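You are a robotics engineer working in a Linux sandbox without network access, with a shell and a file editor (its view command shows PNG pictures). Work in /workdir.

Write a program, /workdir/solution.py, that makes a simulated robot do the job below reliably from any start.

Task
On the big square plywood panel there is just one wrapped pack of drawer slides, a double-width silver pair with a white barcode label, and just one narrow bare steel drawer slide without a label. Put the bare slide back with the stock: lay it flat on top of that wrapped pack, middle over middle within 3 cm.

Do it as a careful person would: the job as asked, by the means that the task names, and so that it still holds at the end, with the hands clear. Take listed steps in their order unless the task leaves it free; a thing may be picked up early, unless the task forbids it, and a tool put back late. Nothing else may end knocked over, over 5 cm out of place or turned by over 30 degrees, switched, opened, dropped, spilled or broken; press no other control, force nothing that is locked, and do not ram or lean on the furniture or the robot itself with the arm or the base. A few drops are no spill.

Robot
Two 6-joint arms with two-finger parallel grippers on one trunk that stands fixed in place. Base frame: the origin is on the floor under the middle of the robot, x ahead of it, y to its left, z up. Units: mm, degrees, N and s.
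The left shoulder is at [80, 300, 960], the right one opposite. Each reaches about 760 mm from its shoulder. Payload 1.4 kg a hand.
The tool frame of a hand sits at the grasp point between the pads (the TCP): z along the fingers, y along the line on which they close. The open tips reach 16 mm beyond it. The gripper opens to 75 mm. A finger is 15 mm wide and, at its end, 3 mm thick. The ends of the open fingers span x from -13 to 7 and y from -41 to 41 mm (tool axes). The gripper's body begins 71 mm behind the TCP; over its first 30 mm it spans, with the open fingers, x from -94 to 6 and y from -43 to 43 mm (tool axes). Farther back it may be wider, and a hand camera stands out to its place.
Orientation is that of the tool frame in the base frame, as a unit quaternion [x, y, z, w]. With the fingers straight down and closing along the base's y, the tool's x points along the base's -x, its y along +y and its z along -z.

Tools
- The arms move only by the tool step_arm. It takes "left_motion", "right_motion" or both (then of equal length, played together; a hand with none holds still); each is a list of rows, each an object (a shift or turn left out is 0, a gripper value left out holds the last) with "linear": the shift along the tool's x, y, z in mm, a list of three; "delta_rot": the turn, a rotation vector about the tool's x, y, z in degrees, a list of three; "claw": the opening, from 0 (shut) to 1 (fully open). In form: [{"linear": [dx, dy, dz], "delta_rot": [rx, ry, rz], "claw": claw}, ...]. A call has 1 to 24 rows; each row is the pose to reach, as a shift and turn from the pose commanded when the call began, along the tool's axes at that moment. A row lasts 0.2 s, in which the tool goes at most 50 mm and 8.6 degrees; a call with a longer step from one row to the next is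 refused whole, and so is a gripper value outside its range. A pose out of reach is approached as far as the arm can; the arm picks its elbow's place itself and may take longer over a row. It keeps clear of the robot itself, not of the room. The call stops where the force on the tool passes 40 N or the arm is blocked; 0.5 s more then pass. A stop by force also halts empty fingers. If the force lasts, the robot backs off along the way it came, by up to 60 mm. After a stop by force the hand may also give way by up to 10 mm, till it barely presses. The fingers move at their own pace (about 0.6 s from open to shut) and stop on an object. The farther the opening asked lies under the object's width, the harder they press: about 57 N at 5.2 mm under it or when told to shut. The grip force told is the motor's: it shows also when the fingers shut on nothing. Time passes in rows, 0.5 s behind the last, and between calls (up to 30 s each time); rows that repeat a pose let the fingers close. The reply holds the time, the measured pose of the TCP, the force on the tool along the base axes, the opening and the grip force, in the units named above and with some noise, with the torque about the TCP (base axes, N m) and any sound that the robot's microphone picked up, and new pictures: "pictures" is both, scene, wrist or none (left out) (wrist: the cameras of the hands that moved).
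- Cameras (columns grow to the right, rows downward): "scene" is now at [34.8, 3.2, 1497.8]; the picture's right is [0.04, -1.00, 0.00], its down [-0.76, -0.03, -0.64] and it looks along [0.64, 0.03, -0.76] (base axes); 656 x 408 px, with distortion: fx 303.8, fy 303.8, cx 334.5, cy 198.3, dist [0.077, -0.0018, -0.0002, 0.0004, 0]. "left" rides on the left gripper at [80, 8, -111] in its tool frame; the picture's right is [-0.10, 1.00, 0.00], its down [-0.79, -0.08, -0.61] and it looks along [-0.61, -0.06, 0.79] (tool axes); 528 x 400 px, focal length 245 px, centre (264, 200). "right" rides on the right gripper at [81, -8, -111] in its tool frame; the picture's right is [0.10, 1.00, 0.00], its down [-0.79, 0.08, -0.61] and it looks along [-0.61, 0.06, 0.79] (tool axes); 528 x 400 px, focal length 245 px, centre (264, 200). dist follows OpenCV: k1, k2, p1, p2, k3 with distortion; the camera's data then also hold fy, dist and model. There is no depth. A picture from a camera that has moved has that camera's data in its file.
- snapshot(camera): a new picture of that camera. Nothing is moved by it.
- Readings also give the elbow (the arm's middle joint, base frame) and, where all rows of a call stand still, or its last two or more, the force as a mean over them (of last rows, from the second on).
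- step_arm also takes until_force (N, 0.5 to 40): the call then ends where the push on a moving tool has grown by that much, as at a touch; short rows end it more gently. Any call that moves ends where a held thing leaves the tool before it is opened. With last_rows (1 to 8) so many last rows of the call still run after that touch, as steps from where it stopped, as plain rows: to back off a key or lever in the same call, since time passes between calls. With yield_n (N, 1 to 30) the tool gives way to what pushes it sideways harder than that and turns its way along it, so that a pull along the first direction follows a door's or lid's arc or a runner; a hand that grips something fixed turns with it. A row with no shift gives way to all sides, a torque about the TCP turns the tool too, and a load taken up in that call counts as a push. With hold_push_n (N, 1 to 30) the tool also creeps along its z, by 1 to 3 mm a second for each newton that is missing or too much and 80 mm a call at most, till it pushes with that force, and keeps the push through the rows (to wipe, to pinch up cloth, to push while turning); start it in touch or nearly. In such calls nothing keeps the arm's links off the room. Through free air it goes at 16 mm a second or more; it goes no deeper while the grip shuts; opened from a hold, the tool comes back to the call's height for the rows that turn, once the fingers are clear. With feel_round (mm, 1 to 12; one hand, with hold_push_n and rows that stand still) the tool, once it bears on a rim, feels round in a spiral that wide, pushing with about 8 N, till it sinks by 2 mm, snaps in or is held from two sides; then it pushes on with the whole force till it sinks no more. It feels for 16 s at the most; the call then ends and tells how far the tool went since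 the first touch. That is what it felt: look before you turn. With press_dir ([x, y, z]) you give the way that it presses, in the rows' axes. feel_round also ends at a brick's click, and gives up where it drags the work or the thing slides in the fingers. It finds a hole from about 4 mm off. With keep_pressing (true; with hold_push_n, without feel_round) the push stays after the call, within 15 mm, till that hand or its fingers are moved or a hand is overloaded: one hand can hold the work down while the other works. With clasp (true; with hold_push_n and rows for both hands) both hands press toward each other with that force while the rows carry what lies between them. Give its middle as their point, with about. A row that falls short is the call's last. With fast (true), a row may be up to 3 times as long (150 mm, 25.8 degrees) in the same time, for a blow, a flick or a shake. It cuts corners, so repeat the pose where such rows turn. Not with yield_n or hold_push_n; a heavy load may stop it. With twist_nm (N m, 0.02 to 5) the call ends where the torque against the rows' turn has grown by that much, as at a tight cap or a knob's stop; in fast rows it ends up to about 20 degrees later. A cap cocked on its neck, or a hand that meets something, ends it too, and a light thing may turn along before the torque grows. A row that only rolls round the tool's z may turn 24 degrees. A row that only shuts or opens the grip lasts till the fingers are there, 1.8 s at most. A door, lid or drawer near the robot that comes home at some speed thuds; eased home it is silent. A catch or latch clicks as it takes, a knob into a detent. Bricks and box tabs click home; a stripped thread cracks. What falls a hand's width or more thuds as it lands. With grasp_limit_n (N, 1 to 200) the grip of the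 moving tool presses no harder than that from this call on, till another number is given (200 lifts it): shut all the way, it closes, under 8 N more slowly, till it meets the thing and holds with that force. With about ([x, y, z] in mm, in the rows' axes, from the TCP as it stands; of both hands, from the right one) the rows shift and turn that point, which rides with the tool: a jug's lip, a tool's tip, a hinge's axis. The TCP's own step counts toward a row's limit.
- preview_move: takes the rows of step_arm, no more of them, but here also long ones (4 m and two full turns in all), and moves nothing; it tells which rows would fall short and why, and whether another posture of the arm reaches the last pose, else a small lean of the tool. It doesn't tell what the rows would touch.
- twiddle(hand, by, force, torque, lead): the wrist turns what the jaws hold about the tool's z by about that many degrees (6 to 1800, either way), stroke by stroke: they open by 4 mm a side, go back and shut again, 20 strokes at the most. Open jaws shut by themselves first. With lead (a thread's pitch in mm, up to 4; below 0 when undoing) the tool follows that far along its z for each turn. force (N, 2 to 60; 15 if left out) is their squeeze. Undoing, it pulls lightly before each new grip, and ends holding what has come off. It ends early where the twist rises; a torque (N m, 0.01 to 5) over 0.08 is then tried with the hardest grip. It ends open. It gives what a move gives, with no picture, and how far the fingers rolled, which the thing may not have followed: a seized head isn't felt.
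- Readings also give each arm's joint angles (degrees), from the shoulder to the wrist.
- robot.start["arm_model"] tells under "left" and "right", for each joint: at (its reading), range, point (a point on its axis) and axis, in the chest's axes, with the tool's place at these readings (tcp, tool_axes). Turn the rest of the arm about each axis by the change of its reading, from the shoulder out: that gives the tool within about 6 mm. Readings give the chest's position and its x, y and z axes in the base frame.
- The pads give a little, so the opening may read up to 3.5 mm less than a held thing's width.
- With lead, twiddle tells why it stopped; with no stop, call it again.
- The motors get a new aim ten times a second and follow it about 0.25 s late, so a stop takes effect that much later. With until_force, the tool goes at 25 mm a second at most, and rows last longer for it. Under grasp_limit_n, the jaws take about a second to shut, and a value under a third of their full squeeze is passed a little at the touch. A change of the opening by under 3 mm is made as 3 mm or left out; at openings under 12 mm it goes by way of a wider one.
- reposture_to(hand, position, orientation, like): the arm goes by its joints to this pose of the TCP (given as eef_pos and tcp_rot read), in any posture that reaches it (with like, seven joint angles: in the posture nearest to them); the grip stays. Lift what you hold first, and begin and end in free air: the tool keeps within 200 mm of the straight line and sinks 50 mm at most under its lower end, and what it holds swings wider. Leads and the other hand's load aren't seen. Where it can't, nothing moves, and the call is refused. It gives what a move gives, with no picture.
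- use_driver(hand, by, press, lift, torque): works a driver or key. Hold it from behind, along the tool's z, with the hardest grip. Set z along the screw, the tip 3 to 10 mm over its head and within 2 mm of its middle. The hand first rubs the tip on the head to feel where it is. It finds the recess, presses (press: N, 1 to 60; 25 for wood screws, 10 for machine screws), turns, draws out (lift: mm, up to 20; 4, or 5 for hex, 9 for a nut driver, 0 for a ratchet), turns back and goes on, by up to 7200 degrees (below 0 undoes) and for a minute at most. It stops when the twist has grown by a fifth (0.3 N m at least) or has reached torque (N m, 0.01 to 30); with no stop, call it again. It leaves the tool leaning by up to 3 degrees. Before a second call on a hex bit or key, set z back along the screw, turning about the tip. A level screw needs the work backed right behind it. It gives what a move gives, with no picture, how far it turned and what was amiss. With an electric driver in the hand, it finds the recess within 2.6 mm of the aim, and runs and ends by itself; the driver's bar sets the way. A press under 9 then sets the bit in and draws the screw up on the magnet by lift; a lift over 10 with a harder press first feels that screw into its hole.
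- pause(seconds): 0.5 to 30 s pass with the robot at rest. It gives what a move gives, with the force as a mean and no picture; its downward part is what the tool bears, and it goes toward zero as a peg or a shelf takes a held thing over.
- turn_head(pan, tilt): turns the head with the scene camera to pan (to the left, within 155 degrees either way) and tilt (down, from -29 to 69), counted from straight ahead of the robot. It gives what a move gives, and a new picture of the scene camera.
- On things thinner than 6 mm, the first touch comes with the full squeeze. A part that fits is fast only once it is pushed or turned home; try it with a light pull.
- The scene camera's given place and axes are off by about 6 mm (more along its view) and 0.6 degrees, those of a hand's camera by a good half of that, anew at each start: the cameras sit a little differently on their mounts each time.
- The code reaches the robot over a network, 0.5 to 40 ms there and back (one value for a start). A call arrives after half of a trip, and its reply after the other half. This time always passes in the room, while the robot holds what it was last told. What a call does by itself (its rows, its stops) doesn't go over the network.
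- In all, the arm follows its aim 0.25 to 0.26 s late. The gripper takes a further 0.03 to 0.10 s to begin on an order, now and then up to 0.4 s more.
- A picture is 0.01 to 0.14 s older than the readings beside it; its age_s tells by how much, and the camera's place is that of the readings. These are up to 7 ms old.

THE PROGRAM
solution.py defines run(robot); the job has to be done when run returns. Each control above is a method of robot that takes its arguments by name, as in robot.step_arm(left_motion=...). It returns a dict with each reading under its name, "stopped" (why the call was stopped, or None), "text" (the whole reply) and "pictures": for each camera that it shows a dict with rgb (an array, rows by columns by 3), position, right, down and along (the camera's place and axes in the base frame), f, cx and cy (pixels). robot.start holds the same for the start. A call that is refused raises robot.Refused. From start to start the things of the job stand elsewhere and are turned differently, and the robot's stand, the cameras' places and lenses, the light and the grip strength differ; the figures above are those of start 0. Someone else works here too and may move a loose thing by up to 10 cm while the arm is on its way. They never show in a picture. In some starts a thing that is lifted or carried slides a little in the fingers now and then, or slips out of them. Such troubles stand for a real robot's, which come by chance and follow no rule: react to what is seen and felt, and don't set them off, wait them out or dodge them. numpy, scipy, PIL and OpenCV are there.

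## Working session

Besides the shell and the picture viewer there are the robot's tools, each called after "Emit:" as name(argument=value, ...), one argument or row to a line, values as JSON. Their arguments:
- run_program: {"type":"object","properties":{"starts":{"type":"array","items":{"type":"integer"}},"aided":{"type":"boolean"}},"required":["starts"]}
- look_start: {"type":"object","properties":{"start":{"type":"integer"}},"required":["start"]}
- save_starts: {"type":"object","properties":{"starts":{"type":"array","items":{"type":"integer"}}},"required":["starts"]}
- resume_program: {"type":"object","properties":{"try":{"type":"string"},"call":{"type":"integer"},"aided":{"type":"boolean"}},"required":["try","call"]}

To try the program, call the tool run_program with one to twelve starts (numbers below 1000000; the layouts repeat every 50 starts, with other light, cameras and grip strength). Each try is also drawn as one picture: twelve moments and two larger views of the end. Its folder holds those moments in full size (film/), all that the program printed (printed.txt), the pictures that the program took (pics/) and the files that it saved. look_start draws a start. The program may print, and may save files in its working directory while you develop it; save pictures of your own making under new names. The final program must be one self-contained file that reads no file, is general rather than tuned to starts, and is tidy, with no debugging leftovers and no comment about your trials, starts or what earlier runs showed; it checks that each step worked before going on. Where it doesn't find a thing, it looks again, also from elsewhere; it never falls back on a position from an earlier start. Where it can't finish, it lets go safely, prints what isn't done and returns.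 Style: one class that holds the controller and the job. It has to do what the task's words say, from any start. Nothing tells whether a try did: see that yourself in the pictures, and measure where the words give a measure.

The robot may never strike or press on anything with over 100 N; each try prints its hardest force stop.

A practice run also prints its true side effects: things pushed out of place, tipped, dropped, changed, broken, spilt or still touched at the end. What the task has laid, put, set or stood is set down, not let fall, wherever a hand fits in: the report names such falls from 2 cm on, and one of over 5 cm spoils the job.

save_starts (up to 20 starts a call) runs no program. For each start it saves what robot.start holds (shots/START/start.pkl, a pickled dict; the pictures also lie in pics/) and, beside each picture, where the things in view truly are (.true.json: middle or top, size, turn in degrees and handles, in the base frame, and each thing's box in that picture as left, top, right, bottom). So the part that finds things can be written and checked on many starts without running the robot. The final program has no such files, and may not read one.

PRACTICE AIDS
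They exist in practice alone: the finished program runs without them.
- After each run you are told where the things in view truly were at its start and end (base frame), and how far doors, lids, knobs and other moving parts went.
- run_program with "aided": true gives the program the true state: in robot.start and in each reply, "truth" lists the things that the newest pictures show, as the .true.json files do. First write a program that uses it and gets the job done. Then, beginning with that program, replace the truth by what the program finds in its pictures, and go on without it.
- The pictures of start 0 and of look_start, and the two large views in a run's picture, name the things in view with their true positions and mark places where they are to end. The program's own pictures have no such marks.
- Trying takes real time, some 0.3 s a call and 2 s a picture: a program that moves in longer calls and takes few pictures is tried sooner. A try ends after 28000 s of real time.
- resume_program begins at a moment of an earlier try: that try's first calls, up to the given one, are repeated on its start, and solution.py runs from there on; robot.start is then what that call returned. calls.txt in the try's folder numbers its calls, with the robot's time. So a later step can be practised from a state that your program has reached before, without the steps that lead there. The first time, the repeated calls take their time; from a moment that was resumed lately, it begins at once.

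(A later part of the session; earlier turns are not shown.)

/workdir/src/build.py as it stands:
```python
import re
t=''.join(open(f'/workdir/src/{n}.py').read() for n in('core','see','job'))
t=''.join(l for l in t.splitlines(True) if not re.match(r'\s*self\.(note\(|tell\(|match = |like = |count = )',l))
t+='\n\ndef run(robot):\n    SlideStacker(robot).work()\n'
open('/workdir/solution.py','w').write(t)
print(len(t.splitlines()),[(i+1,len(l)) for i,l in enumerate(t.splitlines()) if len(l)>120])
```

Emit:
run_program(
  starts=[311,312,313,314,315,316,317,319,320,321,322,323],
  aided=true,
)

```text
start 311: the program ran to its end; ended at 133 s after 63 calls; force stops 0; side effects: none; picture: runs/031_start311/film.png
truly, at the start (base frame, mm): drawer slide middle [357.0, -219.0, 938.0], turned 90.0 degrees; wrapped drawer slide pack middle [522.0, 184.0, 939.0], turned -85.0 degrees; slide inner rail middle [357.0, -224.0, 942.0], slid to -0.0 (shut 0.0, open 240.0); slide middle rail middle [357.0, -219.0, 936.0], slid to -0.0 (shut 0.0, open 240.0); tape measure middle [600.0, -350.0, 965.0], turned 90.0 degrees
truly, at the end (base frame, mm): drawer slide middle [521.0, 185.0, 953.0], turned 97.0 degrees; wrapped drawer slide pack middle [522.0, 184.0, 939.0], turned -85.0 degrees; tape measure middle [600.0, -350.0, 965.0], turned 90.0 degrees
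truly, parts that move: slide inner rail slides from 0 (shut) to 240 (open) mm: -0 at the start, -0 to -0 on the way, 0 at the end; slide middle rail slides from 0 (shut) to 240 (open) mm: -0 at the start, -0 to -0 on the way, 0 at the end
S [357 -222 932  89] m0.71 e35 gap 110 miss [-165 -399] TRUE [-165 -403] z938 t0 yaw-5 abs[0 -3]
 plan shift ('right', 0, 0) 0 [ 358 -162   89    0] DRAG [15. -0.]
 hover n0 w[0 0]/0.70
S [363 -162 932  90] m0.71 e41 gap 102 miss [-159 -339] TRUE [-160 -344] z938 t0 yaw-4 abs[1 -2]
 plan lay ('left', 35, 0) 0 [526 183 -84   4] DRAG [10.   0.1]
 hover n0 w[3 0]/0.75
Trying again: stopped in row 16 (left hand): the held thing left the tool; the commanded pose is now the measured one
S [382 -159 932  91] m0.74 e60 gap 86 miss [-140 -336] TRUE [-141 -340] z938 t0 yaw-3 abs[1 -3]
 plan lay ('left', 35, 0) 4 [526 183 -84   4] 
 hover n0 w[3 0]/0.83
 over [523 183  10] foot 968 z 987 lag 29
S [520 178 947 96] m0.88 e201 gap 0 miss [-2 1] TRUE [-1 1] z953 t0 yaw2 abs[0 -6]
Done: the slide lies on the pack, 3 mm from its middle.

start 312: the program ran to its end; ended at 232 s after 109 calls; force stops 1, the hardest at 40 N; side effects: none; picture: runs/031_start312/film.png
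truly, at the start (base frame, mm): drawer slide middle [528.0, -111.0, 938.0], turned 90.0 degrees; wrapped drawer slide pack middle [770.0, 136.0, 939.0], turned -124.0 degrees; slide inner rail middle [528.0, -116.0, 942.0], slid to -0.0 (shut 0.0, open 240.0); slide middle rail middle [528.0, -111.0, 936.0], slid to -0.0 (shut 0.0, open 240.0)
truly, at the end (base frame, mm): drawer slide middle [775.0, 124.0, 953.0], turned 55.0 degrees; wrapped drawer slide pack middle [771.0, 136.0, 939.0], turned -124.0 degrees
truly, parts that move: slide inner rail slides from 0 (shut) to 240 (open) mm: -0 at the start, -0 to -0 on the way, 0 at the end; slide middle rail slides from 0 (shut) to 240 (open) mm: -0 at the start, -0 to -0 on the way, -0 at the end
S [524 -108 932  90] m0.55 e58 gap 34 miss [-235 -240] TRUE [-242 -247] z938 t0 yaw34 abs[-3 2]
 plan shift ('left', -15, 195) -4 [523 131  90  -8] DRAG [-10.  -0.]
 hover n0 w[1 0]/0.89
S [515 127 932 88] m0.53 e50 gap 46 miss [-244  -4] TRUE [-252  -9] z938 t0 yaw33 abs[-2 0]
 plan lay ('left', 10, 0) 8 [ 765  132 -123   64] 
 hover n0 w[1 0]/0.98
Trying again: stopped in row 3 (left hand): the force on the tool passed its limit at 40 N (the readings are from after the stop); the commanded pose is now the measured one
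S [515 125 932 89] m0.53 e50 gap 46 miss [-245  -6] TRUE [-252  -9] z938 t0 yaw33 abs[-2 -1]
 plan lay ('left', 10, 0) 8 [ 765  132 -123   62] 
 hover n0 w[2 0]/0.95
 over [647 129  40] foot 990 z 1010 lag 51
Trying again: stopped in row 4 (left hand): the held thing left the tool; the commanded pose is now the measured one
S [676 111 932 71] m0.76 e211 gap 0 miss [-83 -20] TRUE [-93 -15] z951 t9 yaw13 abs[0 -9]
 plan DRAG [-123.3   41.2]
 hover n0 w[3 0]/0.92
S [535 164 932 61] m0.53 e71 gap 121 miss [-224  32] TRUE [-228  33] z938 t0 yaw6 abs[-6 -4]
 plan lay ('left', -15, 0) 8 [ 764  131 -123   58] DRAG [-21.9  12. ]
 hover n0 w[3 0]/1.15
S [516 171 932 57] m0.55 e51 gap 151 miss [-243  38] TRUE [-245  42] z938 t0 yaw2 abs[-8 -6]
 plan lay ('left', -20, 0) 4 [ 765  131 -123   58] 
 hover n0 w[3 0]/1.08
 over [663 149  38] foot 997 z 1018 lag 49
Trying again: stopped in row 10 (left hand): the held thing left the tool; the commanded pose is now the measured one
S [762 120 947 54] m0.76 e297 gap 0 miss [ 2 -10] TRUE [ 4 -12] z953 t0 yaw-1 abs[-12 -3]
Done: the slide lies on the pack, 11 mm from its middle, where it came to rest after a slip or a stop.

start 313: the program ran to its end; ended at 53 s after 26 calls; force stops 0; side effects: none; picture: runs/031_start313/film.png
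truly, at the start (base frame, mm): drawer slide middle [366.0, -206.0, 938.0], turned 90.0 degrees; wrapped drawer slide pack middle [572.0, 84.0, 939.0], turned 103.0 degrees; slide inner rail middle [366.0, -211.0, 942.0], slid to -0.0 (shut 0.0, open 240.0); slide middle rail middle [366.0, -206.0, 936.0], slid to -0.0 (shut 0.0, open 240.0); tape measure middle [600.0, -400.0, 965.0], turned 90.0 degrees
truly, at the end (base frame, mm): drawer slide middle [561.0, 93.0, 953.0], turned 99.0 degrees; wrapped drawer slide pack middle [572.0, 84.0, 939.0], turned 103.0 degrees; tape measure middle [600.0, -400.0, 965.0], turned 90.0 degrees
truly, parts that move: slide inner rail slides from 0 (shut) to 240 (open) mm: -0 at the start, -0 to -0 on the way, 0 at the end; slide middle rail slides from 0 (shut) to 240 (open) mm: -0 at the start, -0 to -0 on the way, 0 at the end
S [370 -200 932  90] m0.75 e45 gap 140 miss [-204 -289] TRUE [-206 -290] z938 t0 yaw-13 abs[4 6]
 plan lay ('right', -25, 0) 0 [578  95 -76  36] DRAG [10.  0.]
 hover n0 w[-8  0]/1.02
 over [559  70  32] foot 978 z 1003 lag 65
S [561 96 947 99] m0.91 e241 gap 0 miss [-13  6] TRUE [-11  9] z953 t0 yaw-4 abs[0 3]
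Done: the slide lies on the pack, 15 mm from its middle.

start 314: the program ran to its end; ended at 51 s after 23 calls; force stops 0; side effects: none; picture: runs/031_start314/film.png
truly, at the start (base frame, mm): drawer slide middle [375.0, 135.0, 938.0], turned 90.0 degrees; wrapped drawer slide pack middle [611.0, 164.0, 939.0], turned 81.0 degrees; slide middle rail middle [375.0, 135.0, 936.0], slid to -0.0 (shut 0.0, open 240.0); slide inner rail middle [375.0, 130.0, 942.0], slid to -0.0 (shut 0.0, open 240.0)
truly, at the end (base frame, mm): drawer slide middle [619.0, 164.0, 953.0], turned 82.0 degrees; wrapped drawer slide pack middle [611.0, 164.0, 939.0], turned 81.0 degrees
truly, parts that move: slide middle rail slides from 0 (shut) to 240 (open) mm: -0 at the start, -0 to -0 on the way, 0 at the end; slide inner rail slides from 0 (shut) to 240 (open) mm: -0 at the start, -0 to -0 on the way, 0 at the end
S [372 131 932 90] m0.67 e56 gap 130 miss [-238 -28] TRUE [-236 -29] z938 t0 yaw9 abs[-2 -3]
 plan lay ('left', 5, 0) 0 [615 160 -99  28] 
 hover n0 w[10  0]/0.97
 over [614 161  34] foot 981 z 1004 lag 50
Trying again: stopped in row 6 (left hand): the held thing left the tool; the commanded pose is now the measured one
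S [617 156 947 80] m0.71 e301 gap 0 miss [7 -3] TRUE [8 0] z953 t0 yaw1 abs[-1 -7]
Done: the slide lies on the pack, 8 mm from its middle, where it came to rest after a slip or a stop.

start 315: the program ran to its end; ended at 58 s after 27 calls; force stops 0; side effects: none; picture: runs/031_start315/film.png
truly, at the start (base frame, mm): drawer slide middle [404.0, -227.0, 938.0], turned 90.0 degrees; wrapped drawer slide pack middle [554.0, 116.0, 939.0], turned 90.0 degrees; slide inner rail middle [404.0, -232.0, 942.0], slid to -0.0 (shut 0.0, open 240.0); slide middle rail middle [404.0, -227.0, 936.0], slid to -0.0 (shut 0.0, open 240.0); tape measure middle [600.0, -350.0, 965.0], turned 90.0 degrees
truly, at the end (base frame, mm): drawer slide middle [550.0, 120.0, 953.0], turned 90.0 degrees; wrapped drawer slide pack middle [554.0, 116.0, 939.0], turned 90.0 degrees; tape measure middle [600.0, -350.0, 965.0], turned 90.0 degrees
truly, parts that move: slide inner rail slides from 0 (shut) to 240 (open) mm: -0 at the start, -0 to -0 on the way, 0 at the end; slide middle rail slides from 0 (shut) to 240 (open) mm: -0 at the start, -0 to -0 on the way, 0 at the end
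S [400 -220 932  90] m0.74 e82 gap 80 miss [-147 -337] TRUE [-150 -343] z938 t0 yaw0 abs[-3 6]
 plan lay ('right', 35, 0) 0 [551 123  90 -36] 
 hover n0 w[8 0]/0.79
 over [503 122 -34] foot 986 z 1005 lag 53
S [542 123 947 90] m0.91 e228 gap 0 miss [-5 6] TRUE [-4 4] z953 t0 yaw0 abs[-7 3]
Done: the slide lies on the pack, 9 mm from its middle.

start 316: the program ran to its end; ended at 166 s after 83 calls; force stops 0; side effects: none; picture: runs/031_start316/film.png
truly, at the start (base frame, mm): drawer slide middle [587.0, -55.0, 938.0], turned 90.0 degrees; wrapped drawer slide pack middle [805.0, 80.0, 939.0], turned 75.0 degrees; slide inner rail middle [587.0, -60.0, 942.0], slid to -0.0 (shut 0.0, open 240.0); slide middle rail middle [587.0, -55.0, 936.0], slid to -0.0 (shut 0.0, open 240.0)
truly, at the end (base frame, mm): drawer slide middle [802.0, 76.0, 953.0], turned 74.0 degrees; wrapped drawer slide pack middle [805.0, 80.0, 939.0], turned 75.0 degrees
truly, parts that move: slide inner rail slides from 0 (shut) to 240 (open) mm: -0 at the start, -0 to 0.1 on the way, 0 at the end; slide middle rail slides from 0 (shut) to 240 (open) mm: -0 at the start, -0 to 0.1 on the way, 0 at the end
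S [598 -55 932 89] m0.47 e121 gap 89 miss [-223 -131] TRUE [-218 -135] z938 t0 yaw15 abs[11 0]
 plan DRAG [-85.    0.1]
 hover n0 w[-6  0]/0.86
S [521 -55 932 80] m0.61 e44 gap 180 miss [-300 -130] TRUE [-294 -135] z938 t0 yaw6 abs[10 0]
 plan shift ('right', 30, -195) 0 [520 168  80   0] DRAG [-9.8  1.7]
 hover n0 w[-3 -1]/1.07
S [532 164 932 78] m0.56 e56 gap 214 miss [-288  89] TRUE [-282  87] z938 t0 yaw4 abs[9 -2]
 plan lay ('left', 20, 0) 8 [ 808   79 -101   68] DRAG [-19.6   3.8]
 hover n0 w[-8  0]/0.65
S [521 171 932 77] m0.56 e45 gap 233 miss [-300  96] TRUE [-293  89] z938 t0 yaw3 abs[9 2]
 plan lay ('left', 15, 0) 8 [ 808   78 -105   68] DRAG [-9.8  2.2]
 hover n0 w[-13   2]/0.81
 over [662 127  40] foot 994 z 1013 lag 53
S [814 71 947 74] m0.84 e338 gap 0 miss [-6 -3] TRUE [-3 -4] z953 t0 yaw-1 abs[12 -4]
Done: the slide lies on the pack, 8 mm from its middle.

start 317: the program ran to its end; ended at 135 s after 68 calls; force stops 0; side effects: none; picture: runs/031_start317/film.png
truly, at the start (base frame, mm): drawer slide middle [599.0, -84.0, 938.0], turned 90.0 degrees; wrapped drawer slide pack middle [736.0, 82.0, 939.0], turned -101.0 degrees; slide inner rail middle [599.0, -89.0, 942.0], slid to -0.0 (shut 0.0, open 240.0); slide middle rail middle [599.0, -84.0, 936.0], slid to 0.0 (shut 0.0, open 240.0)
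truly, at the end (base frame, mm): drawer slide middle [741.0, 76.0, 953.0], turned 77.0 degrees; wrapped drawer slide pack middle [736.0, 82.0, 939.0], turned -101.0 degrees
truly, parts that move: slide inner rail slides from 0 (shut) to 240 (open) mm: -0 at the start, -0 to -0 on the way, 0 at the end; slide middle rail slides from 0 (shut) to 240 (open) mm: 0 at the start, 0 to 0 on the way, 0 at the end
S [604 -91 932 90] m0.51 e132 gap 19 miss [-134 -163] TRUE [-137 -166] z938 t0 yaw11 abs[5 -7]
 plan DRAG [-90.   -0.3]
 hover n0 w[-2  0]/0.77
S [516 -88 932 86] m0.67 e45 gap 111 miss [-221 -160] TRUE [-224 -163] z938 t0 yaw7 abs[4 -7]
 plan shift ('right', 35, -160) -4 [511 152  86  -4] 
 hover n0 w[-10   0]/1.00
S [500 154 932 86] m0.65 e32 gap 148 miss [-238  82] TRUE [-237  80] z938 t0 yaw7 abs[1 -7]
 plan lay ('left', 20, 0) 4 [ 743   70 -100   54] DRAG [15.  -0.8]
 hover n0 w[-3  0]/0.97
 over [646 104  39] foot 982 z 1003 lag 55
S [740 71 947 77] m0.70 e271 gap 0 miss [2 0] TRUE [5 -6] z953 t0 yaw-2 abs[0 -4]
Done: the slide lies on the pack, 2 mm from its middle.

start 319: the program ran to its end; ended at 54 s after 25 calls; force stops 0; side effects: none; picture: runs/031_start319/film.png
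truly, at the start (base frame, mm): drawer slide middle [368.0, -138.0, 938.0], turned 90.0 degrees; wrapped drawer slide pack middle [581.0, 52.0, 939.0], turned -77.0 degrees; slide inner rail middle [368.0, -143.0, 942.0], slid to -0.0 (shut 0.0, open 240.0); slide middle rail middle [368.0, -138.0, 936.0], slid to -0.0 (shut 0.0, open 240.0); tape measure middle [600.0, -400.0, 965.0], turned 90.0 degrees
truly, at the end (base frame, mm): drawer slide middle [574.0, 45.0, 953.0], turned 102.0 degrees; wrapped drawer slide pack middle [581.0, 52.0, 939.0], turned -77.0 degrees; tape measure middle [600.0, -400.0, 965.0], turned 90.0 degrees
truly, parts that move: slide inner rail slides from 0 (shut) to 240 (open) mm: -0 at the start, -0 to -0 on the way, 0 at the end; slide middle rail slides from 0 (shut) to 240 (open) mm: -0 at the start, -0 to -0 on the way, 0 at the end
S [360 -134 932  89] m0.80 e48 gap 123 miss [-211 -186] TRUE [-213 -190] z938 t0 yaw-13 abs[-7 3]
 plan lay ('left', 35, 0) 0 [576  55 -77  16] DRAG [10. -0.]
 hover n0 w[2 0]/0.81
 over [575  54  22] foot 974 z 991 lag 46
S [565 44 947 102] m0.88 e254 gap 0 miss [-6 -6] TRUE [-7 -7] z953 t0 yaw-1 abs[-8 0]
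Done: the slide lies on the pack, 10 mm from its middle.

start 320: the program ran to its end; ended at 59 s after 27 calls; force stops 0; side effects: none; picture: runs/031_start320/film.png
truly, at the start (base frame, mm): drawer slide middle [428.0, -127.0, 938.0], turned 90.0 degrees; wrapped drawer slide pack middle [656.0, 191.0, 939.0], turned -72.0 degrees; slide inner rail middle [428.0, -132.0, 942.0], slid to -0.0 (shut 0.0, open 240.0); slide middle rail middle [428.0, -127.0, 936.0], slid to 0.0 (shut 0.0, open 240.0); tape measure middle [600.0, -300.0, 965.0], turned 90.0 degrees
truly, at the end (base frame, mm): drawer slide middle [649.0, 192.0, 953.0], turned 107.0 degrees; wrapped drawer slide pack middle [656.0, 191.0, 939.0], turned -72.0 degrees
truly, parts that move: slide inner rail slides from 0 (shut) to 240 (open) mm: -0 at the start, -0 to -0 on the way, 0 at the end; slide middle rail slides from 0 (shut) to 240 (open) mm: 0 at the start, 0 to 0 on the way, 0 at the end
S [422 -123 932  89] m0.74 e107 gap 165 miss [-226 -314] TRUE [-228 -318] z938 t0 yaw-18 abs[-5 3]
 plan lay ('left', 35, 0) 4 [653 197 -72  26] 
 hover n0 w[4 0]/1.02
 over [651 197  32] foot 980 z 996 lag 56
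S [641 195 947 106] m0.87 e328 gap 0 miss [-7 3] TRUE [-7 1] z953 t0 yaw-1 abs[-7 3]
Done: the slide lies on the pack, 8 mm from its middle.

start 321: the program ran to its end; ended at 58 s after 27 calls; force stops 0; side effects: none; picture: runs/031_start321/film.png
truly, at the start (base frame, mm): drawer slide middle [406.0, -135.0, 938.0], turned 90.0 degrees; wrapped drawer slide pack middle [575.0, 276.0, 939.0], turned -93.0 degrees; slide inner rail middle [406.0, -140.0, 942.0], slid to -0.0 (shut 0.0, open 240.0); slide middle rail middle [406.0, -135.0, 936.0], slid to 0.0 (shut 0.0, open 240.0); tape measure middle [600.0, -300.0, 965.0], turned 90.0 degrees
truly, at the end (base frame, mm): drawer slide middle [576.0, 271.0, 953.0], turned 90.0 degrees; wrapped drawer slide pack middle [575.0, 276.0, 939.0], turned -93.0 degrees
truly, parts that move: slide inner rail slides from 0 (shut) to 240 (open) mm: -0 at the start, -0 to -0 on the way, 0 at the end; slide middle rail slides from 0 (shut) to 240 (open) mm: 0 at the start, 0 to 0 on the way, 0 at the end
S [409 -123 932  89] m0.80 e85 gap 85 miss [-169 -405] TRUE [-169 -411] z938 t0 yaw3 abs[3 11]
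 plan lay ('left', 35, 0) 4 [581 290 -93  22] 
 hover n0 w[3 0]/0.65
 over [581 290  26] foot 964 z 997 lag 34
S [582 279 947 89] m0.89 e262 gap 0 miss [4 -2] TRUE [1 -5] z953 t0 yaw3 abs[6 8]
Done: the slide lies on the pack, 5 mm from its middle.

start 322: the program ran to its end; ended at 57 s after 26 calls; force stops 0; side effects: none; picture: runs/031_start322/film.png
truly, at the start (base frame, mm): drawer slide middle [366.0, -124.0, 938.0], turned 90.0 degrees; wrapped drawer slide pack middle [627.0, 158.0, 939.0], turned 114.0 degrees; slide inner rail middle [366.0, -129.0, 942.0], slid to -0.0 (shut 0.0, open 240.0); tape measure middle [600.0, -400.0, 965.0], turned 90.0 degrees; slide middle rail middle [366.0, -124.0, 936.0], slid to -0.0 (shut 0.0, open 240.0)
truly, at the end (base frame, mm): drawer slide middle [623.0, 163.0, 953.0], turned 113.0 degrees; wrapped drawer slide pack middle [627.0, 158.0, 939.0], turned 114.0 degrees; tape measure middle [600.0, -400.0, 965.0], turned 90.0 degrees
truly, parts that move: slide inner rail slides from 0 (shut) to 240 (open) mm: -0 at the start, -0 to -0 on the way, 0 at the end; slide middle rail slides from 0 (shut) to 240 (open) mm: -0 at the start, -0 to -0 on the way, 0 at the end
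S [371 -122 932  90] m0.71 e47 gap 185 miss [-260 -284] TRUE [-261 -282] z938 t0 yaw-24 abs[5 1]
 plan lay ('left', 35, 0) 0 [636 168 -65  22] DRAG [10.  0.]
 hover n0 w[-5  0]/0.79
 over [636 168  26] foot 983 z 1001 lag 50
S [626 161 947 113] m0.90 e306 gap 0 miss [-5 0] TRUE [-4 5] z953 t0 yaw-1 abs[3 -1]
Done: the slide lies on the pack, 5 mm from its middle.

start 323: the program ran to its end; ended at 57 s after 26 calls; force stops 0; side effects: none; picture: runs/031_start323/film.png
truly, at the start (base frame, mm): drawer slide middle [381.0, -161.0, 938.0], turned 90.0 degrees; wrapped drawer slide pack middle [553.0, 96.0, 939.0], turned -92.0 degrees; slide inner rail middle [381.0, -166.0, 942.0], slid to -0.0 (shut 0.0, open 240.0); slide middle rail middle [381.0, -161.0, 936.0], slid to 0.0 (shut 0.0, open 240.0); tape measure middle [600.0, -450.0, 965.0], turned 90.0 degrees
truly, at the end (base frame, mm): drawer slide middle [546.0, 98.0, 953.0], turned 88.0 degrees; wrapped drawer slide pack middle [553.0, 96.0, 939.0], turned -92.0 degrees; tape measure middle [600.0, -450.0, 965.0], turned 90.0 degrees
truly, parts that move: slide inner rail slides from 0 (shut) to 240 (open) mm: -0 at the start, -0 to -0 on the way, 0 at the end; slide middle rail slides from 0 (shut) to 240 (open) mm: 0 at the start, 0 to 0 on the way, 0 at the end
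S [380 -151 932  89] m0.58 e61 gap 93 miss [-172 -253] TRUE [-172 -257] z938 t0 yaw2 abs[0 9]
 plan lay ('left', 35, 0) 0 [556 106 -92  14] 
 hover n0 w[-2  0]/0.96
 over [555 105  18] foot 988 z 1003 lag 35
S [544 99 947 87] m0.93 e226 gap 0 miss [-8 -2] TRUE [-7 2] z953 t0 yaw0 abs[-1 1]
Done: the slide lies on the pack, 9 mm from its middle.
```

Emit:
run_program(
  starts=[324,326,327,328,330,331,332,333,334,335,336,339],
  aided=true,
)

```text
start 324: the program ran to its end; ended at 56 s after 25 calls; force stops 0; side effects: none; picture: runs/032_start324/film.png
truly, at the start (base frame, mm): drawer slide middle [417.0, -85.0, 938.0], turned 90.0 degrees; wrapped drawer slide pack middle [612.0, 129.0, 939.0], turned 77.0 degrees; tape measure middle [600.0, -400.0, 965.0], turned 90.0 degrees; slide middle rail middle [417.0, -85.0, 936.0], slid to -0.0 (shut 0.0, open 240.0); slide inner rail middle [417.0, -90.0, 942.0], slid to -0.0 (shut 0.0, open 240.0)
truly, at the end (base frame, mm): drawer slide middle [605.0, 126.0, 953.0], turned 78.0 degrees; wrapped drawer slide pack middle [612.0, 129.0, 939.0], turned 77.0 degrees; tape measure middle [600.0, -400.0, 965.0], turned 90.0 degrees
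truly, parts that move: slide middle rail slides from 0 (shut) to 240 (open) mm: -0 at the start, -0 to -0 on the way, -0 at the end; slide inner rail slides from 0 (shut) to 240 (open) mm: -0 at the start, -0 to -0 on the way, 0 at the end
S [424 -82 932 90] m0.85 e99 gap 70 miss [-194 -210] TRUE [-195 -214] z938 t0 yaw13 abs[7 2]
 plan lay ('left', 35, 0) 0 [ 622  132 -103   32] 
 hover n0 w[-6  0]/0.95
 over [622 132  34] foot 964 z 989 lag 48
S [611 127 947 76] m0.96 e288 gap 0 miss [-7 0] TRUE [-7 -3] z953 t0 yaw1 abs[6 1]
Done: the slide lies on the pack, 8 mm from its middle.

start 326: the program ran to its end; ended at 53 s after 27 calls; force stops 0; side effects: none; picture: runs/032_start326/film.png
truly, at the start (base frame, mm): drawer slide middle [387.0, -209.0, 938.0], turned 90.0 degrees; wrapped drawer slide pack middle [561.0, -39.0, 939.0], turned 78.0 degrees; slide inner rail middle [387.0, -214.0, 942.0], slid to -0.0 (shut 0.0, open 240.0); slide middle rail middle [387.0, -209.0, 936.0], slid to 0.0 (shut 0.0, open 240.0); tape measure middle [600.0, -500.0, 965.0], turned 90.0 degrees
truly, at the end (base frame, mm): drawer slide middle [547.0, -35.0, 953.0], turned 76.0 degrees; wrapped drawer slide pack middle [561.0, -39.0, 939.0], turned 78.0 degrees; tape measure middle [600.0, -500.0, 965.0], turned 90.0 degrees
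truly, parts that move: slide inner rail slides from 0 (shut) to 240 (open) mm: -0 at the start, -0 to -0 on the way, 0 at the end; slide middle rail slides from 0 (shut) to 240 (open) mm: 0 at the start, 0 to 0 on the way, 0 at the end
S [389 -200 932  89] m0.77 e67 gap 53 miss [-172 -167] TRUE [-174 -170] z938 t0 yaw12 abs[2 8]
 plan lay ('right', 35, 0) 0 [565 -29  78 -16] 
 hover n0 w[1 0]/0.86
 over [562 -30 -22] foot 995 z 1010 lag 46
S [543 -29 947 75] m0.86 e223 gap 0 miss [-18  3] TRUE [-14  4] z953 t0 yaw-2 abs[-3 5]
Done: the slide lies on the pack, 19 mm from its middle.

start 327: the program ran to its end; ended at 57 s after 27 calls; force stops 0; side effects: none; picture: runs/032_start327/film.png
truly, at the start (base frame, mm): drawer slide middle [397.0, -188.0, 938.0], turned 90.0 degrees; wrapped drawer slide pack middle [576.0, -6.0, 939.0], turned -86.0 degrees; slide inner rail middle [397.0, -193.0, 942.0], slid to -0.0 (shut 0.0, open 240.0); slide middle rail middle [397.0, -188.0, 936.0], slid to -0.0 (shut 0.0, open 240.0); tape measure middle [650.0, -350.0, 965.0], turned 90.0 degrees
truly, at the end (base frame, mm): drawer slide middle [575.0, -6.0, 953.0], turned 94.0 degrees; wrapped drawer slide pack middle [576.0, -6.0, 939.0], turned -86.0 degrees
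truly, parts that move: slide inner rail slides from 0 (shut) to 240 (open) mm: -0 at the start, -0 to -0 on the way, 0 at the end; slide middle rail slides from 0 (shut) to 240 (open) mm: -0 at the start, -0 to -0 on the way, 0 at the end
S [385 -171 932  88] m0.81 e25 gap 101 miss [-179 -177] TRUE [-179 -182] z938 t0 yaw-4 abs[-11 16]
 plan lay ('right', 35, 0) 0 [568   9  93 -24] DRAG [25.  -0.5]
 hover n0 w[15  0]/0.96
 over [567   9 -32] foot 978 z 1002 lag 53
S [560  7 947 93] m0.92 e200 gap 0 miss [-4 1] TRUE [-1 0] z953 t0 yaw0 abs[-14 13]
Done: the slide lies on the pack, 5 mm from its middle.

start 328: the program ran to its end; ended at 58 s after 28 calls; force stops 0; side effects: none; picture: runs/032_start328/film.png
truly, at the start (base frame, mm): drawer slide middle [397.0, -298.0, 938.0], turned 90.0 degrees; wrapped drawer slide pack middle [548.0, 18.0, 939.0], turned -90.0 degrees; slide inner rail middle [397.0, -303.0, 942.0], slid to -0.0 (shut 0.0, open 240.0); slide middle rail middle [397.0, -298.0, 936.0], slid to -0.0 (shut 0.0, open 240.0); tape measure middle [600.0, -400.0, 965.0], turned 90.0 degrees
truly, at the end (base frame, mm): drawer slide middle [534.0, 15.0, 953.0], turned 88.0 degrees; wrapped drawer slide pack middle [548.0, 18.0, 939.0], turned -90.0 degrees; tape measure middle [600.0, -400.0, 965.0], turned 90.0 degrees
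truly, parts that move: slide inner rail slides from 0 (shut) to 240 (open) mm: -0 at the start, -0 to -0 on the way, 0 at the end; slide middle rail slides from 0 (shut) to 240 (open) mm: -0 at the start, -0 to -0 on the way, 0 at the end
S [393 -291 932  89] m0.60 e73 gap 75 miss [-148 -306] TRUE [-151 -316] z938 t0 yaw0 abs[-3 6]
 plan lay ('right', 30, 0) 0 [544  20  89 -22] 
 hover n0 w[4 0]/0.93
 over [545  20 -28] foot 989 z 1004 lag 50
S [528 19 947 87] m0.79 e210 gap 0 miss [-12  4] TRUE [-14 -3] z953 t0 yaw-2 abs[-5 4]
Done: the slide lies on the pack, 14 mm from its middle.

start 330: the program ran to its end; ended at 136 s after 66 calls; force stops 0; side effects: none; picture: runs/032_start330/film.png
truly, at the start (base frame, mm): drawer slide middle [504.0, -74.0, 938.0], turned 90.0 degrees; wrapped drawer slide pack middle [710.0, 118.0, 939.0], turned 114.0 degrees; slide inner rail middle [504.0, -79.0, 942.0], slid to -0.0 (shut 0.0, open 240.0); slide middle rail middle [504.0, -74.0, 936.0], slid to -0.0 (shut 0.0, open 240.0)
truly, at the end (base frame, mm): drawer slide middle [717.0, 120.0, 953.0], turned 114.0 degrees; wrapped drawer slide pack middle [710.0, 118.0, 939.0], turned 114.0 degrees
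truly, parts that move: slide inner rail slides from 0 (shut) to 240 (open) mm: -0 at the start, -0 to -0 on the way, 0 at the end; slide middle rail slides from 0 (shut) to 240 (open) mm: -0 at the start, -0 to -0 on the way, 0 at the end
S [526 -76 932 90] m0.68 e36 gap 99 miss [-206 -198] TRUE [-206 -192] z938 t0 yaw-24 abs[22 -2]
 plan shift ('left', -30, 160) 0 [526  63  90  -4] 
 hover n0 w[-23   0]/1.00
S [526 61 932 90] m0.64 e38 gap 44 miss [-206 -60] TRUE [-205 -55] z938 t0 yaw-23 abs[21 -1]
 plan lay ('left', 35, 0) 0 [737 123 -65  44] 
 hover n0 w[-17   0]/0.77
Trying again: stopped in row 11 (left hand): the held thing left the tool; the commanded pose is now the measured one
S [536 63 932 91] m0.64 e48 gap 37 miss [-197 -59] TRUE [-196 -54] z938 t0 yaw-23 abs[22 0]
 plan lay ('left', 35, 0) 4 [737 123 -65  46] DRAG [-15.   -0.4]
 hover n0 w[-17   0]/0.73
 over [670 122  34] foot 973 z 994 lag 61
S [741 125 947 114] m0.89 e254 gap 0 miss [7 3] TRUE [7 2] z953 t0 yaw0 abs[24 5]
Done: the slide lies on the pack, 9 mm from its middle.

start 331: the program ran to its end; ended at 57 s after 27 calls; force stops 0; side effects: none; picture: runs/032_start331/film.png
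truly, at the start (base frame, mm): drawer slide middle [460.0, -151.0, 938.0], turned 90.0 degrees; wrapped drawer slide pack middle [585.0, 88.0, 939.0], turned -82.0 degrees; tape measure middle [600.0, -400.0, 965.0], turned 90.0 degrees; slide inner rail middle [460.0, -156.0, 942.0], slid to -0.0 (shut 0.0, open 240.0); slide middle rail middle [460.0, -151.0, 936.0], slid to 0.0 (shut 0.0, open 240.0)
truly, at the end (base frame, mm): drawer slide middle [583.0, 92.0, 953.0], turned 98.0 degrees; wrapped drawer slide pack middle [585.0, 88.0, 939.0], turned -82.0 degrees; tape measure middle [600.0, -400.0, 965.0], turned 90.0 degrees
truly, parts that move: slide inner rail slides from 0 (shut) to 240 (open) mm: -0 at the start, -0 to -0 on the way, 0 at the end; slide middle rail slides from 0 (shut) to 240 (open) mm: 0 at the start, 0 to 0 on the way, 0 at the end
S [447 -143 932  89] m0.67 e140 gap 51 miss [-123 -235] TRUE [-125 -239] z938 t0 yaw-8 abs[-12  7]
 plan lay ('right', 35, 0) 0 [573  96  97 -36] 
 hover n0 w[14  0]/0.72
 over [506  97 -32] foot 975 z 999 lag 56
S [566 98 947 98] m0.88 e262 gap 0 miss [-4 5] TRUE [-2 4] z953 t0 yaw0 abs[-16  6]
Done: the slide lies on the pack, 7 mm from its middle.

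start 332: the program ran to its end; ended at 59 s after 26 calls; force stops 0; side effects: none; picture: runs/032_start332/film.png
truly, at the start (base frame, mm): drawer slide middle [444.0, -64.0, 938.0], turned 90.0 degrees; wrapped drawer slide pack middle [663.0, 176.0, 939.0], turned -95.0 degrees; slide middle rail middle [444.0, -64.0, 936.0], slid to 0.0 (shut 0.0, open 240.0); slide inner rail middle [444.0, -69.0, 942.0], slid to -0.0 (shut 0.0, open 240.0); tape measure middle [600.0, -300.0, 965.0], turned 90.0 degrees
truly, at the end (base frame, mm): drawer slide middle [661.0, 167.0, 953.0], turned 87.0 degrees; wrapped drawer slide pack middle [663.0, 176.0, 939.0], turned -94.0 degrees
truly, parts that move: slide middle rail slides from 0 (shut) to 240 (open) mm: 0 at the start, 0 to 0 on the way, 0 at the end; slide inner rail slides from 0 (shut) to 240 (open) mm: -0 at the start, -0 to -0 on the way, 0 at the end
S [445 -65 932 89] m0.68 e122 gap 126 miss [-216 -234] TRUE [-219 -240] z938 t0 yaw5 abs[1 -1]
 plan lay ('left', 35, 0) 0 [666 173 -94  36] 
 hover n0 w[0 0]/0.78
 over [666 173  40] foot 973 z 995 lag 51
S [658 162 947 86] m0.87 e337 gap 0 miss [-2 -6] TRUE [-2 -9] z953 t0 yaw1 abs[-2 -4]
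Done: the slide lies on the pack, 7 mm from its middle.

start 333: the program ran to its end; ended at 53 s after 25 calls; force stops 0; side effects: none; picture: runs/032_start333/film.png
truly, at the start (base frame, mm): drawer slide middle [437.0, -77.0, 938.0], turned 90.0 degrees; wrapped drawer slide pack middle [593.0, -1.0, 939.0], turned 99.0 degrees; slide middle rail middle [437.0, -77.0, 936.0], slid to 0.0 (shut 0.0, open 240.0); slide inner rail middle [437.0, -82.0, 942.0], slid to -0.0 (shut 0.0, open 240.0); tape measure middle [650.0, -450.0, 965.0], turned 90.0 degrees
truly, at the end (base frame, mm): drawer slide middle [585.0, -1.0, 953.0], turned 98.0 degrees; wrapped drawer slide pack middle [593.0, -1.0, 939.0], turned 99.0 degrees
truly, parts that move: slide middle rail slides from 0 (shut) to 240 (open) mm: 0 at the start, 0 to 0 on the way, 0 at the end; slide inner rail slides from 0 (shut) to 240 (open) mm: -0 at the start, -0 to -0 on the way, 0 at the end
S [436 -78 932 90] m0.80 e69 gap 60 miss [-156 -78] TRUE [-156 -76] z938 t0 yaw-9 abs[0 -1]
 plan lay ('left', 35, 0) 0 [596   2 -80  26] 
 hover n0 w[-4  0]/0.71
 over [596   1  32] foot 987 z 1005 lag 48
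S [583 -1 947 99] m0.91 e217 gap 0 miss [-10 -1] TRUE [-8 0] z953 t0 yaw-1 abs[-1 0]
Done: the slide lies on the pack, 10 mm from its middle.

start 334: the program ran to its end; ended at 96 s after 49 calls; force stops 0; side effects: none; picture: runs/032_start334/film.png
truly, at the start (base frame, mm): drawer slide middle [369.0, -204.0, 938.0], turned 90.0 degrees; wrapped drawer slide pack middle [515.0, 198.0, 939.0], turned 2.0 degrees; slide inner rail middle [369.0, -209.0, 942.0], slid to 0.0 (shut 0.0, open 240.0); slide middle rail middle [369.0, -204.0, 936.0], slid to 0.0 (shut 0.0, open 240.0); tape measure middle [600.0, -350.0, 965.0], turned 90.0 degrees
truly, at the end (base frame, mm): drawer slide middle [526.0, 216.0, 953.0], turned 175.0 degrees; wrapped drawer slide pack middle [515.0, 198.0, 939.0], turned 2.0 degrees; tape measure middle [600.0, -350.0, 965.0], turned 90.0 degrees
truly, parts that move: slide inner rail slides from 0 (shut) to 240 (open) mm: 0 at the start, 0 to 0 on the way, 0 at the end; slide middle rail slides from 0 (shut) to 240 (open) mm: 0 at the start, 0 to 0 on the way, 0 at the end
S [365 -208 932  90] m0.84 e50 gap 115 miss [-165 -419] TRUE [-146 -402] z938 t0 yaw88 abs[-3 -4]
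 plan shift ('right', 5, 0) 0 [ 365 -128   90    0] 
 hover n0 w[2 0]/0.77
S [360 -122 932  89] m0.86 e47 gap 29 miss [-169 -333] TRUE [-150 -323] z938 t0 yaw87 abs[-4 2]
 plan lay ('left', 30, 0) 0 [533 217  -1   0] DRAG [125.  -1.]
 hover n0 w[1 0]/0.98
 over [532 217   0] foot 986 z 998 lag 31
S [529 227 947 176] m0.73 e220 gap 0 miss [-1 16] TRUE [11 18] z953 t0 yaw-7 abs[3 11]
Done: the slide lies on the pack, 17 mm from its middle.

start 335: the program ran to its end; ended at 61 s after 28 calls; force stops 0; side effects: none; picture: runs/032_start335/film.png
truly, at the start (base frame, mm): drawer slide middle [356.0, -105.0, 938.0], turned 90.0 degrees; wrapped drawer slide pack middle [657.0, 191.0, 939.0], turned 75.0 degrees; slide inner rail middle [356.0, -110.0, 942.0], slid to -0.0 (shut 0.0, open 240.0); slide middle rail middle [356.0, -105.0, 936.0], slid to -0.0 (shut 0.0, open 240.0)
truly, at the end (base frame, mm): drawer slide middle [659.0, 200.0, 953.0], turned 76.0 degrees; wrapped drawer slide pack middle [657.0, 191.0, 939.0], turned 75.0 degrees
truly, parts that move: slide inner rail slides from 0 (shut) to 240 (open) mm: -0 at the start, -0 to -0 on the way, 0 at the end; slide middle rail slides from 0 (shut) to 240 (open) mm: -0 at the start, -0 to -0 on the way, 0 at the end
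S [352 -104 932  90] m0.53 e34 gap 169 miss [-299 -294] TRUE [-301 -296] z938 t0 yaw15 abs[-3 0]
 plan lay ('left', 25, 0) 0 [ 658  195 -104   36] DRAG [15.   0.1]
 hover n0 w[4 0]/0.87
 over [659 194  42] foot 984 z 1005 lag 57
S [653 202 947 76] m0.90 e340 gap 0 miss [0 12] TRUE [2 9] z953 t0 yaw1 abs[-5 2]
Done: the slide lies on the pack, 13 mm from its middle.

start 336: the program ran to its end; ended at 58 s after 27 calls; force stops 0; side effects: none; picture: runs/032_start336/film.png
truly, at the start (base frame, mm): drawer slide middle [344.0, -140.0, 938.0], turned 90.0 degrees; wrapped drawer slide pack middle [620.0, 81.0, 939.0], turned -108.0 degrees; slide inner rail middle [344.0, -145.0, 942.0], slid to -0.0 (shut 0.0, open 240.0); slide middle rail middle [344.0, -140.0, 936.0], slid to 0.0 (shut 0.0, open 240.0); tape measure middle [600.0, -400.0, 965.0], turned 90.0 degrees
truly, at the end (base frame, mm): drawer slide middle [622.0, 82.0, 953.0], turned 73.0 degrees; wrapped drawer slide pack middle [620.0, 81.0, 939.0], turned -108.0 degrees; tape measure middle [600.0, -400.0, 965.0], turned 90.0 degrees
truly, parts that move: slide inner rail slides from 0 (shut) to 240 (open) mm: -0 at the start, -0 to -0 on the way, 0 at the end; slide middle rail slides from 0 (shut) to 240 (open) mm: 0 at the start, 0 to 0 on the way, 0 at the end
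S [347 -136 932  89] m0.80 e24 gap 127 miss [-273 -210] TRUE [-276 -221] z938 t0 yaw18 abs[3 3]
 plan lay ('left', 30, 0) 0 [ 626   79 -108   34] DRAG [25.  -0.2]
 hover n0 w[4 0]/0.96
 over [627  77  40] foot 992 z 1012 lag 57
S [620 72 947 72] m0.91 e297 gap 0 miss [0 -2] TRUE [2 1] z953 t0 yaw1 abs[-1 -9]
Done: the slide lies on the pack, 3 mm from its middle.

start 339: the program ran to its end; ended at 56 s after 27 calls; force stops 0; side effects: none; picture: runs/032_start339/film.png
truly, at the start (base frame, mm): drawer slide middle [375.0, -136.0, 938.0], turned 90.0 degrees; wrapped drawer slide pack middle [592.0, 86.0, 939.0], turned -93.0 degrees; slide inner rail middle [375.0, -141.0, 942.0], slid to -0.0 (shut 0.0, open 240.0); slide middle rail middle [375.0, -136.0, 936.0], slid to 0.0 (shut 0.0, open 240.0); tape measure middle [600.0, -400.0, 965.0], turned 90.0 degrees
truly, at the end (base frame, mm): drawer slide middle [581.0, 89.0, 953.0], turned 86.0 degrees; wrapped drawer slide pack middle [592.0, 86.0, 939.0], turned -93.0 degrees; tape measure middle [600.0, -400.0, 965.0], turned 90.0 degrees
truly, parts that move: slide inner rail slides from 0 (shut) to 240 (open) mm: -0 at the start, -0 to -0 on the way, 0 at the end; slide middle rail slides from 0 (shut) to 240 (open) mm: 0 at the start, 0 to 0 on the way, 0 at the end
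S [378 -135 932  90] m0.49 e54 gap 131 miss [-210 -214] TRUE [-217 -222] z938 t0 yaw3 abs[3 0]
 plan lay ('left', 35, 0) 0 [593  82 -92  22] 
 hover n0 w[-2  0]/0.98
 over [592  82  26] foot 991 z 1010 lag 46
S [578 81 947 86] m0.89 e257 gap 0 miss [-10  2] TRUE [-11  3] z953 t0 yaw-1 abs[-2 -7]
Done: the slide lies on the pack, 11 mm from its middle.
```

```bash
cd /workdir/src; python build.py; wc -l ../solution.py; ls ../runs | tail -5
```

```text
953 []
953 ../solution.py
032_start333
032_start334
032_start335
032_start336
032_start339
```

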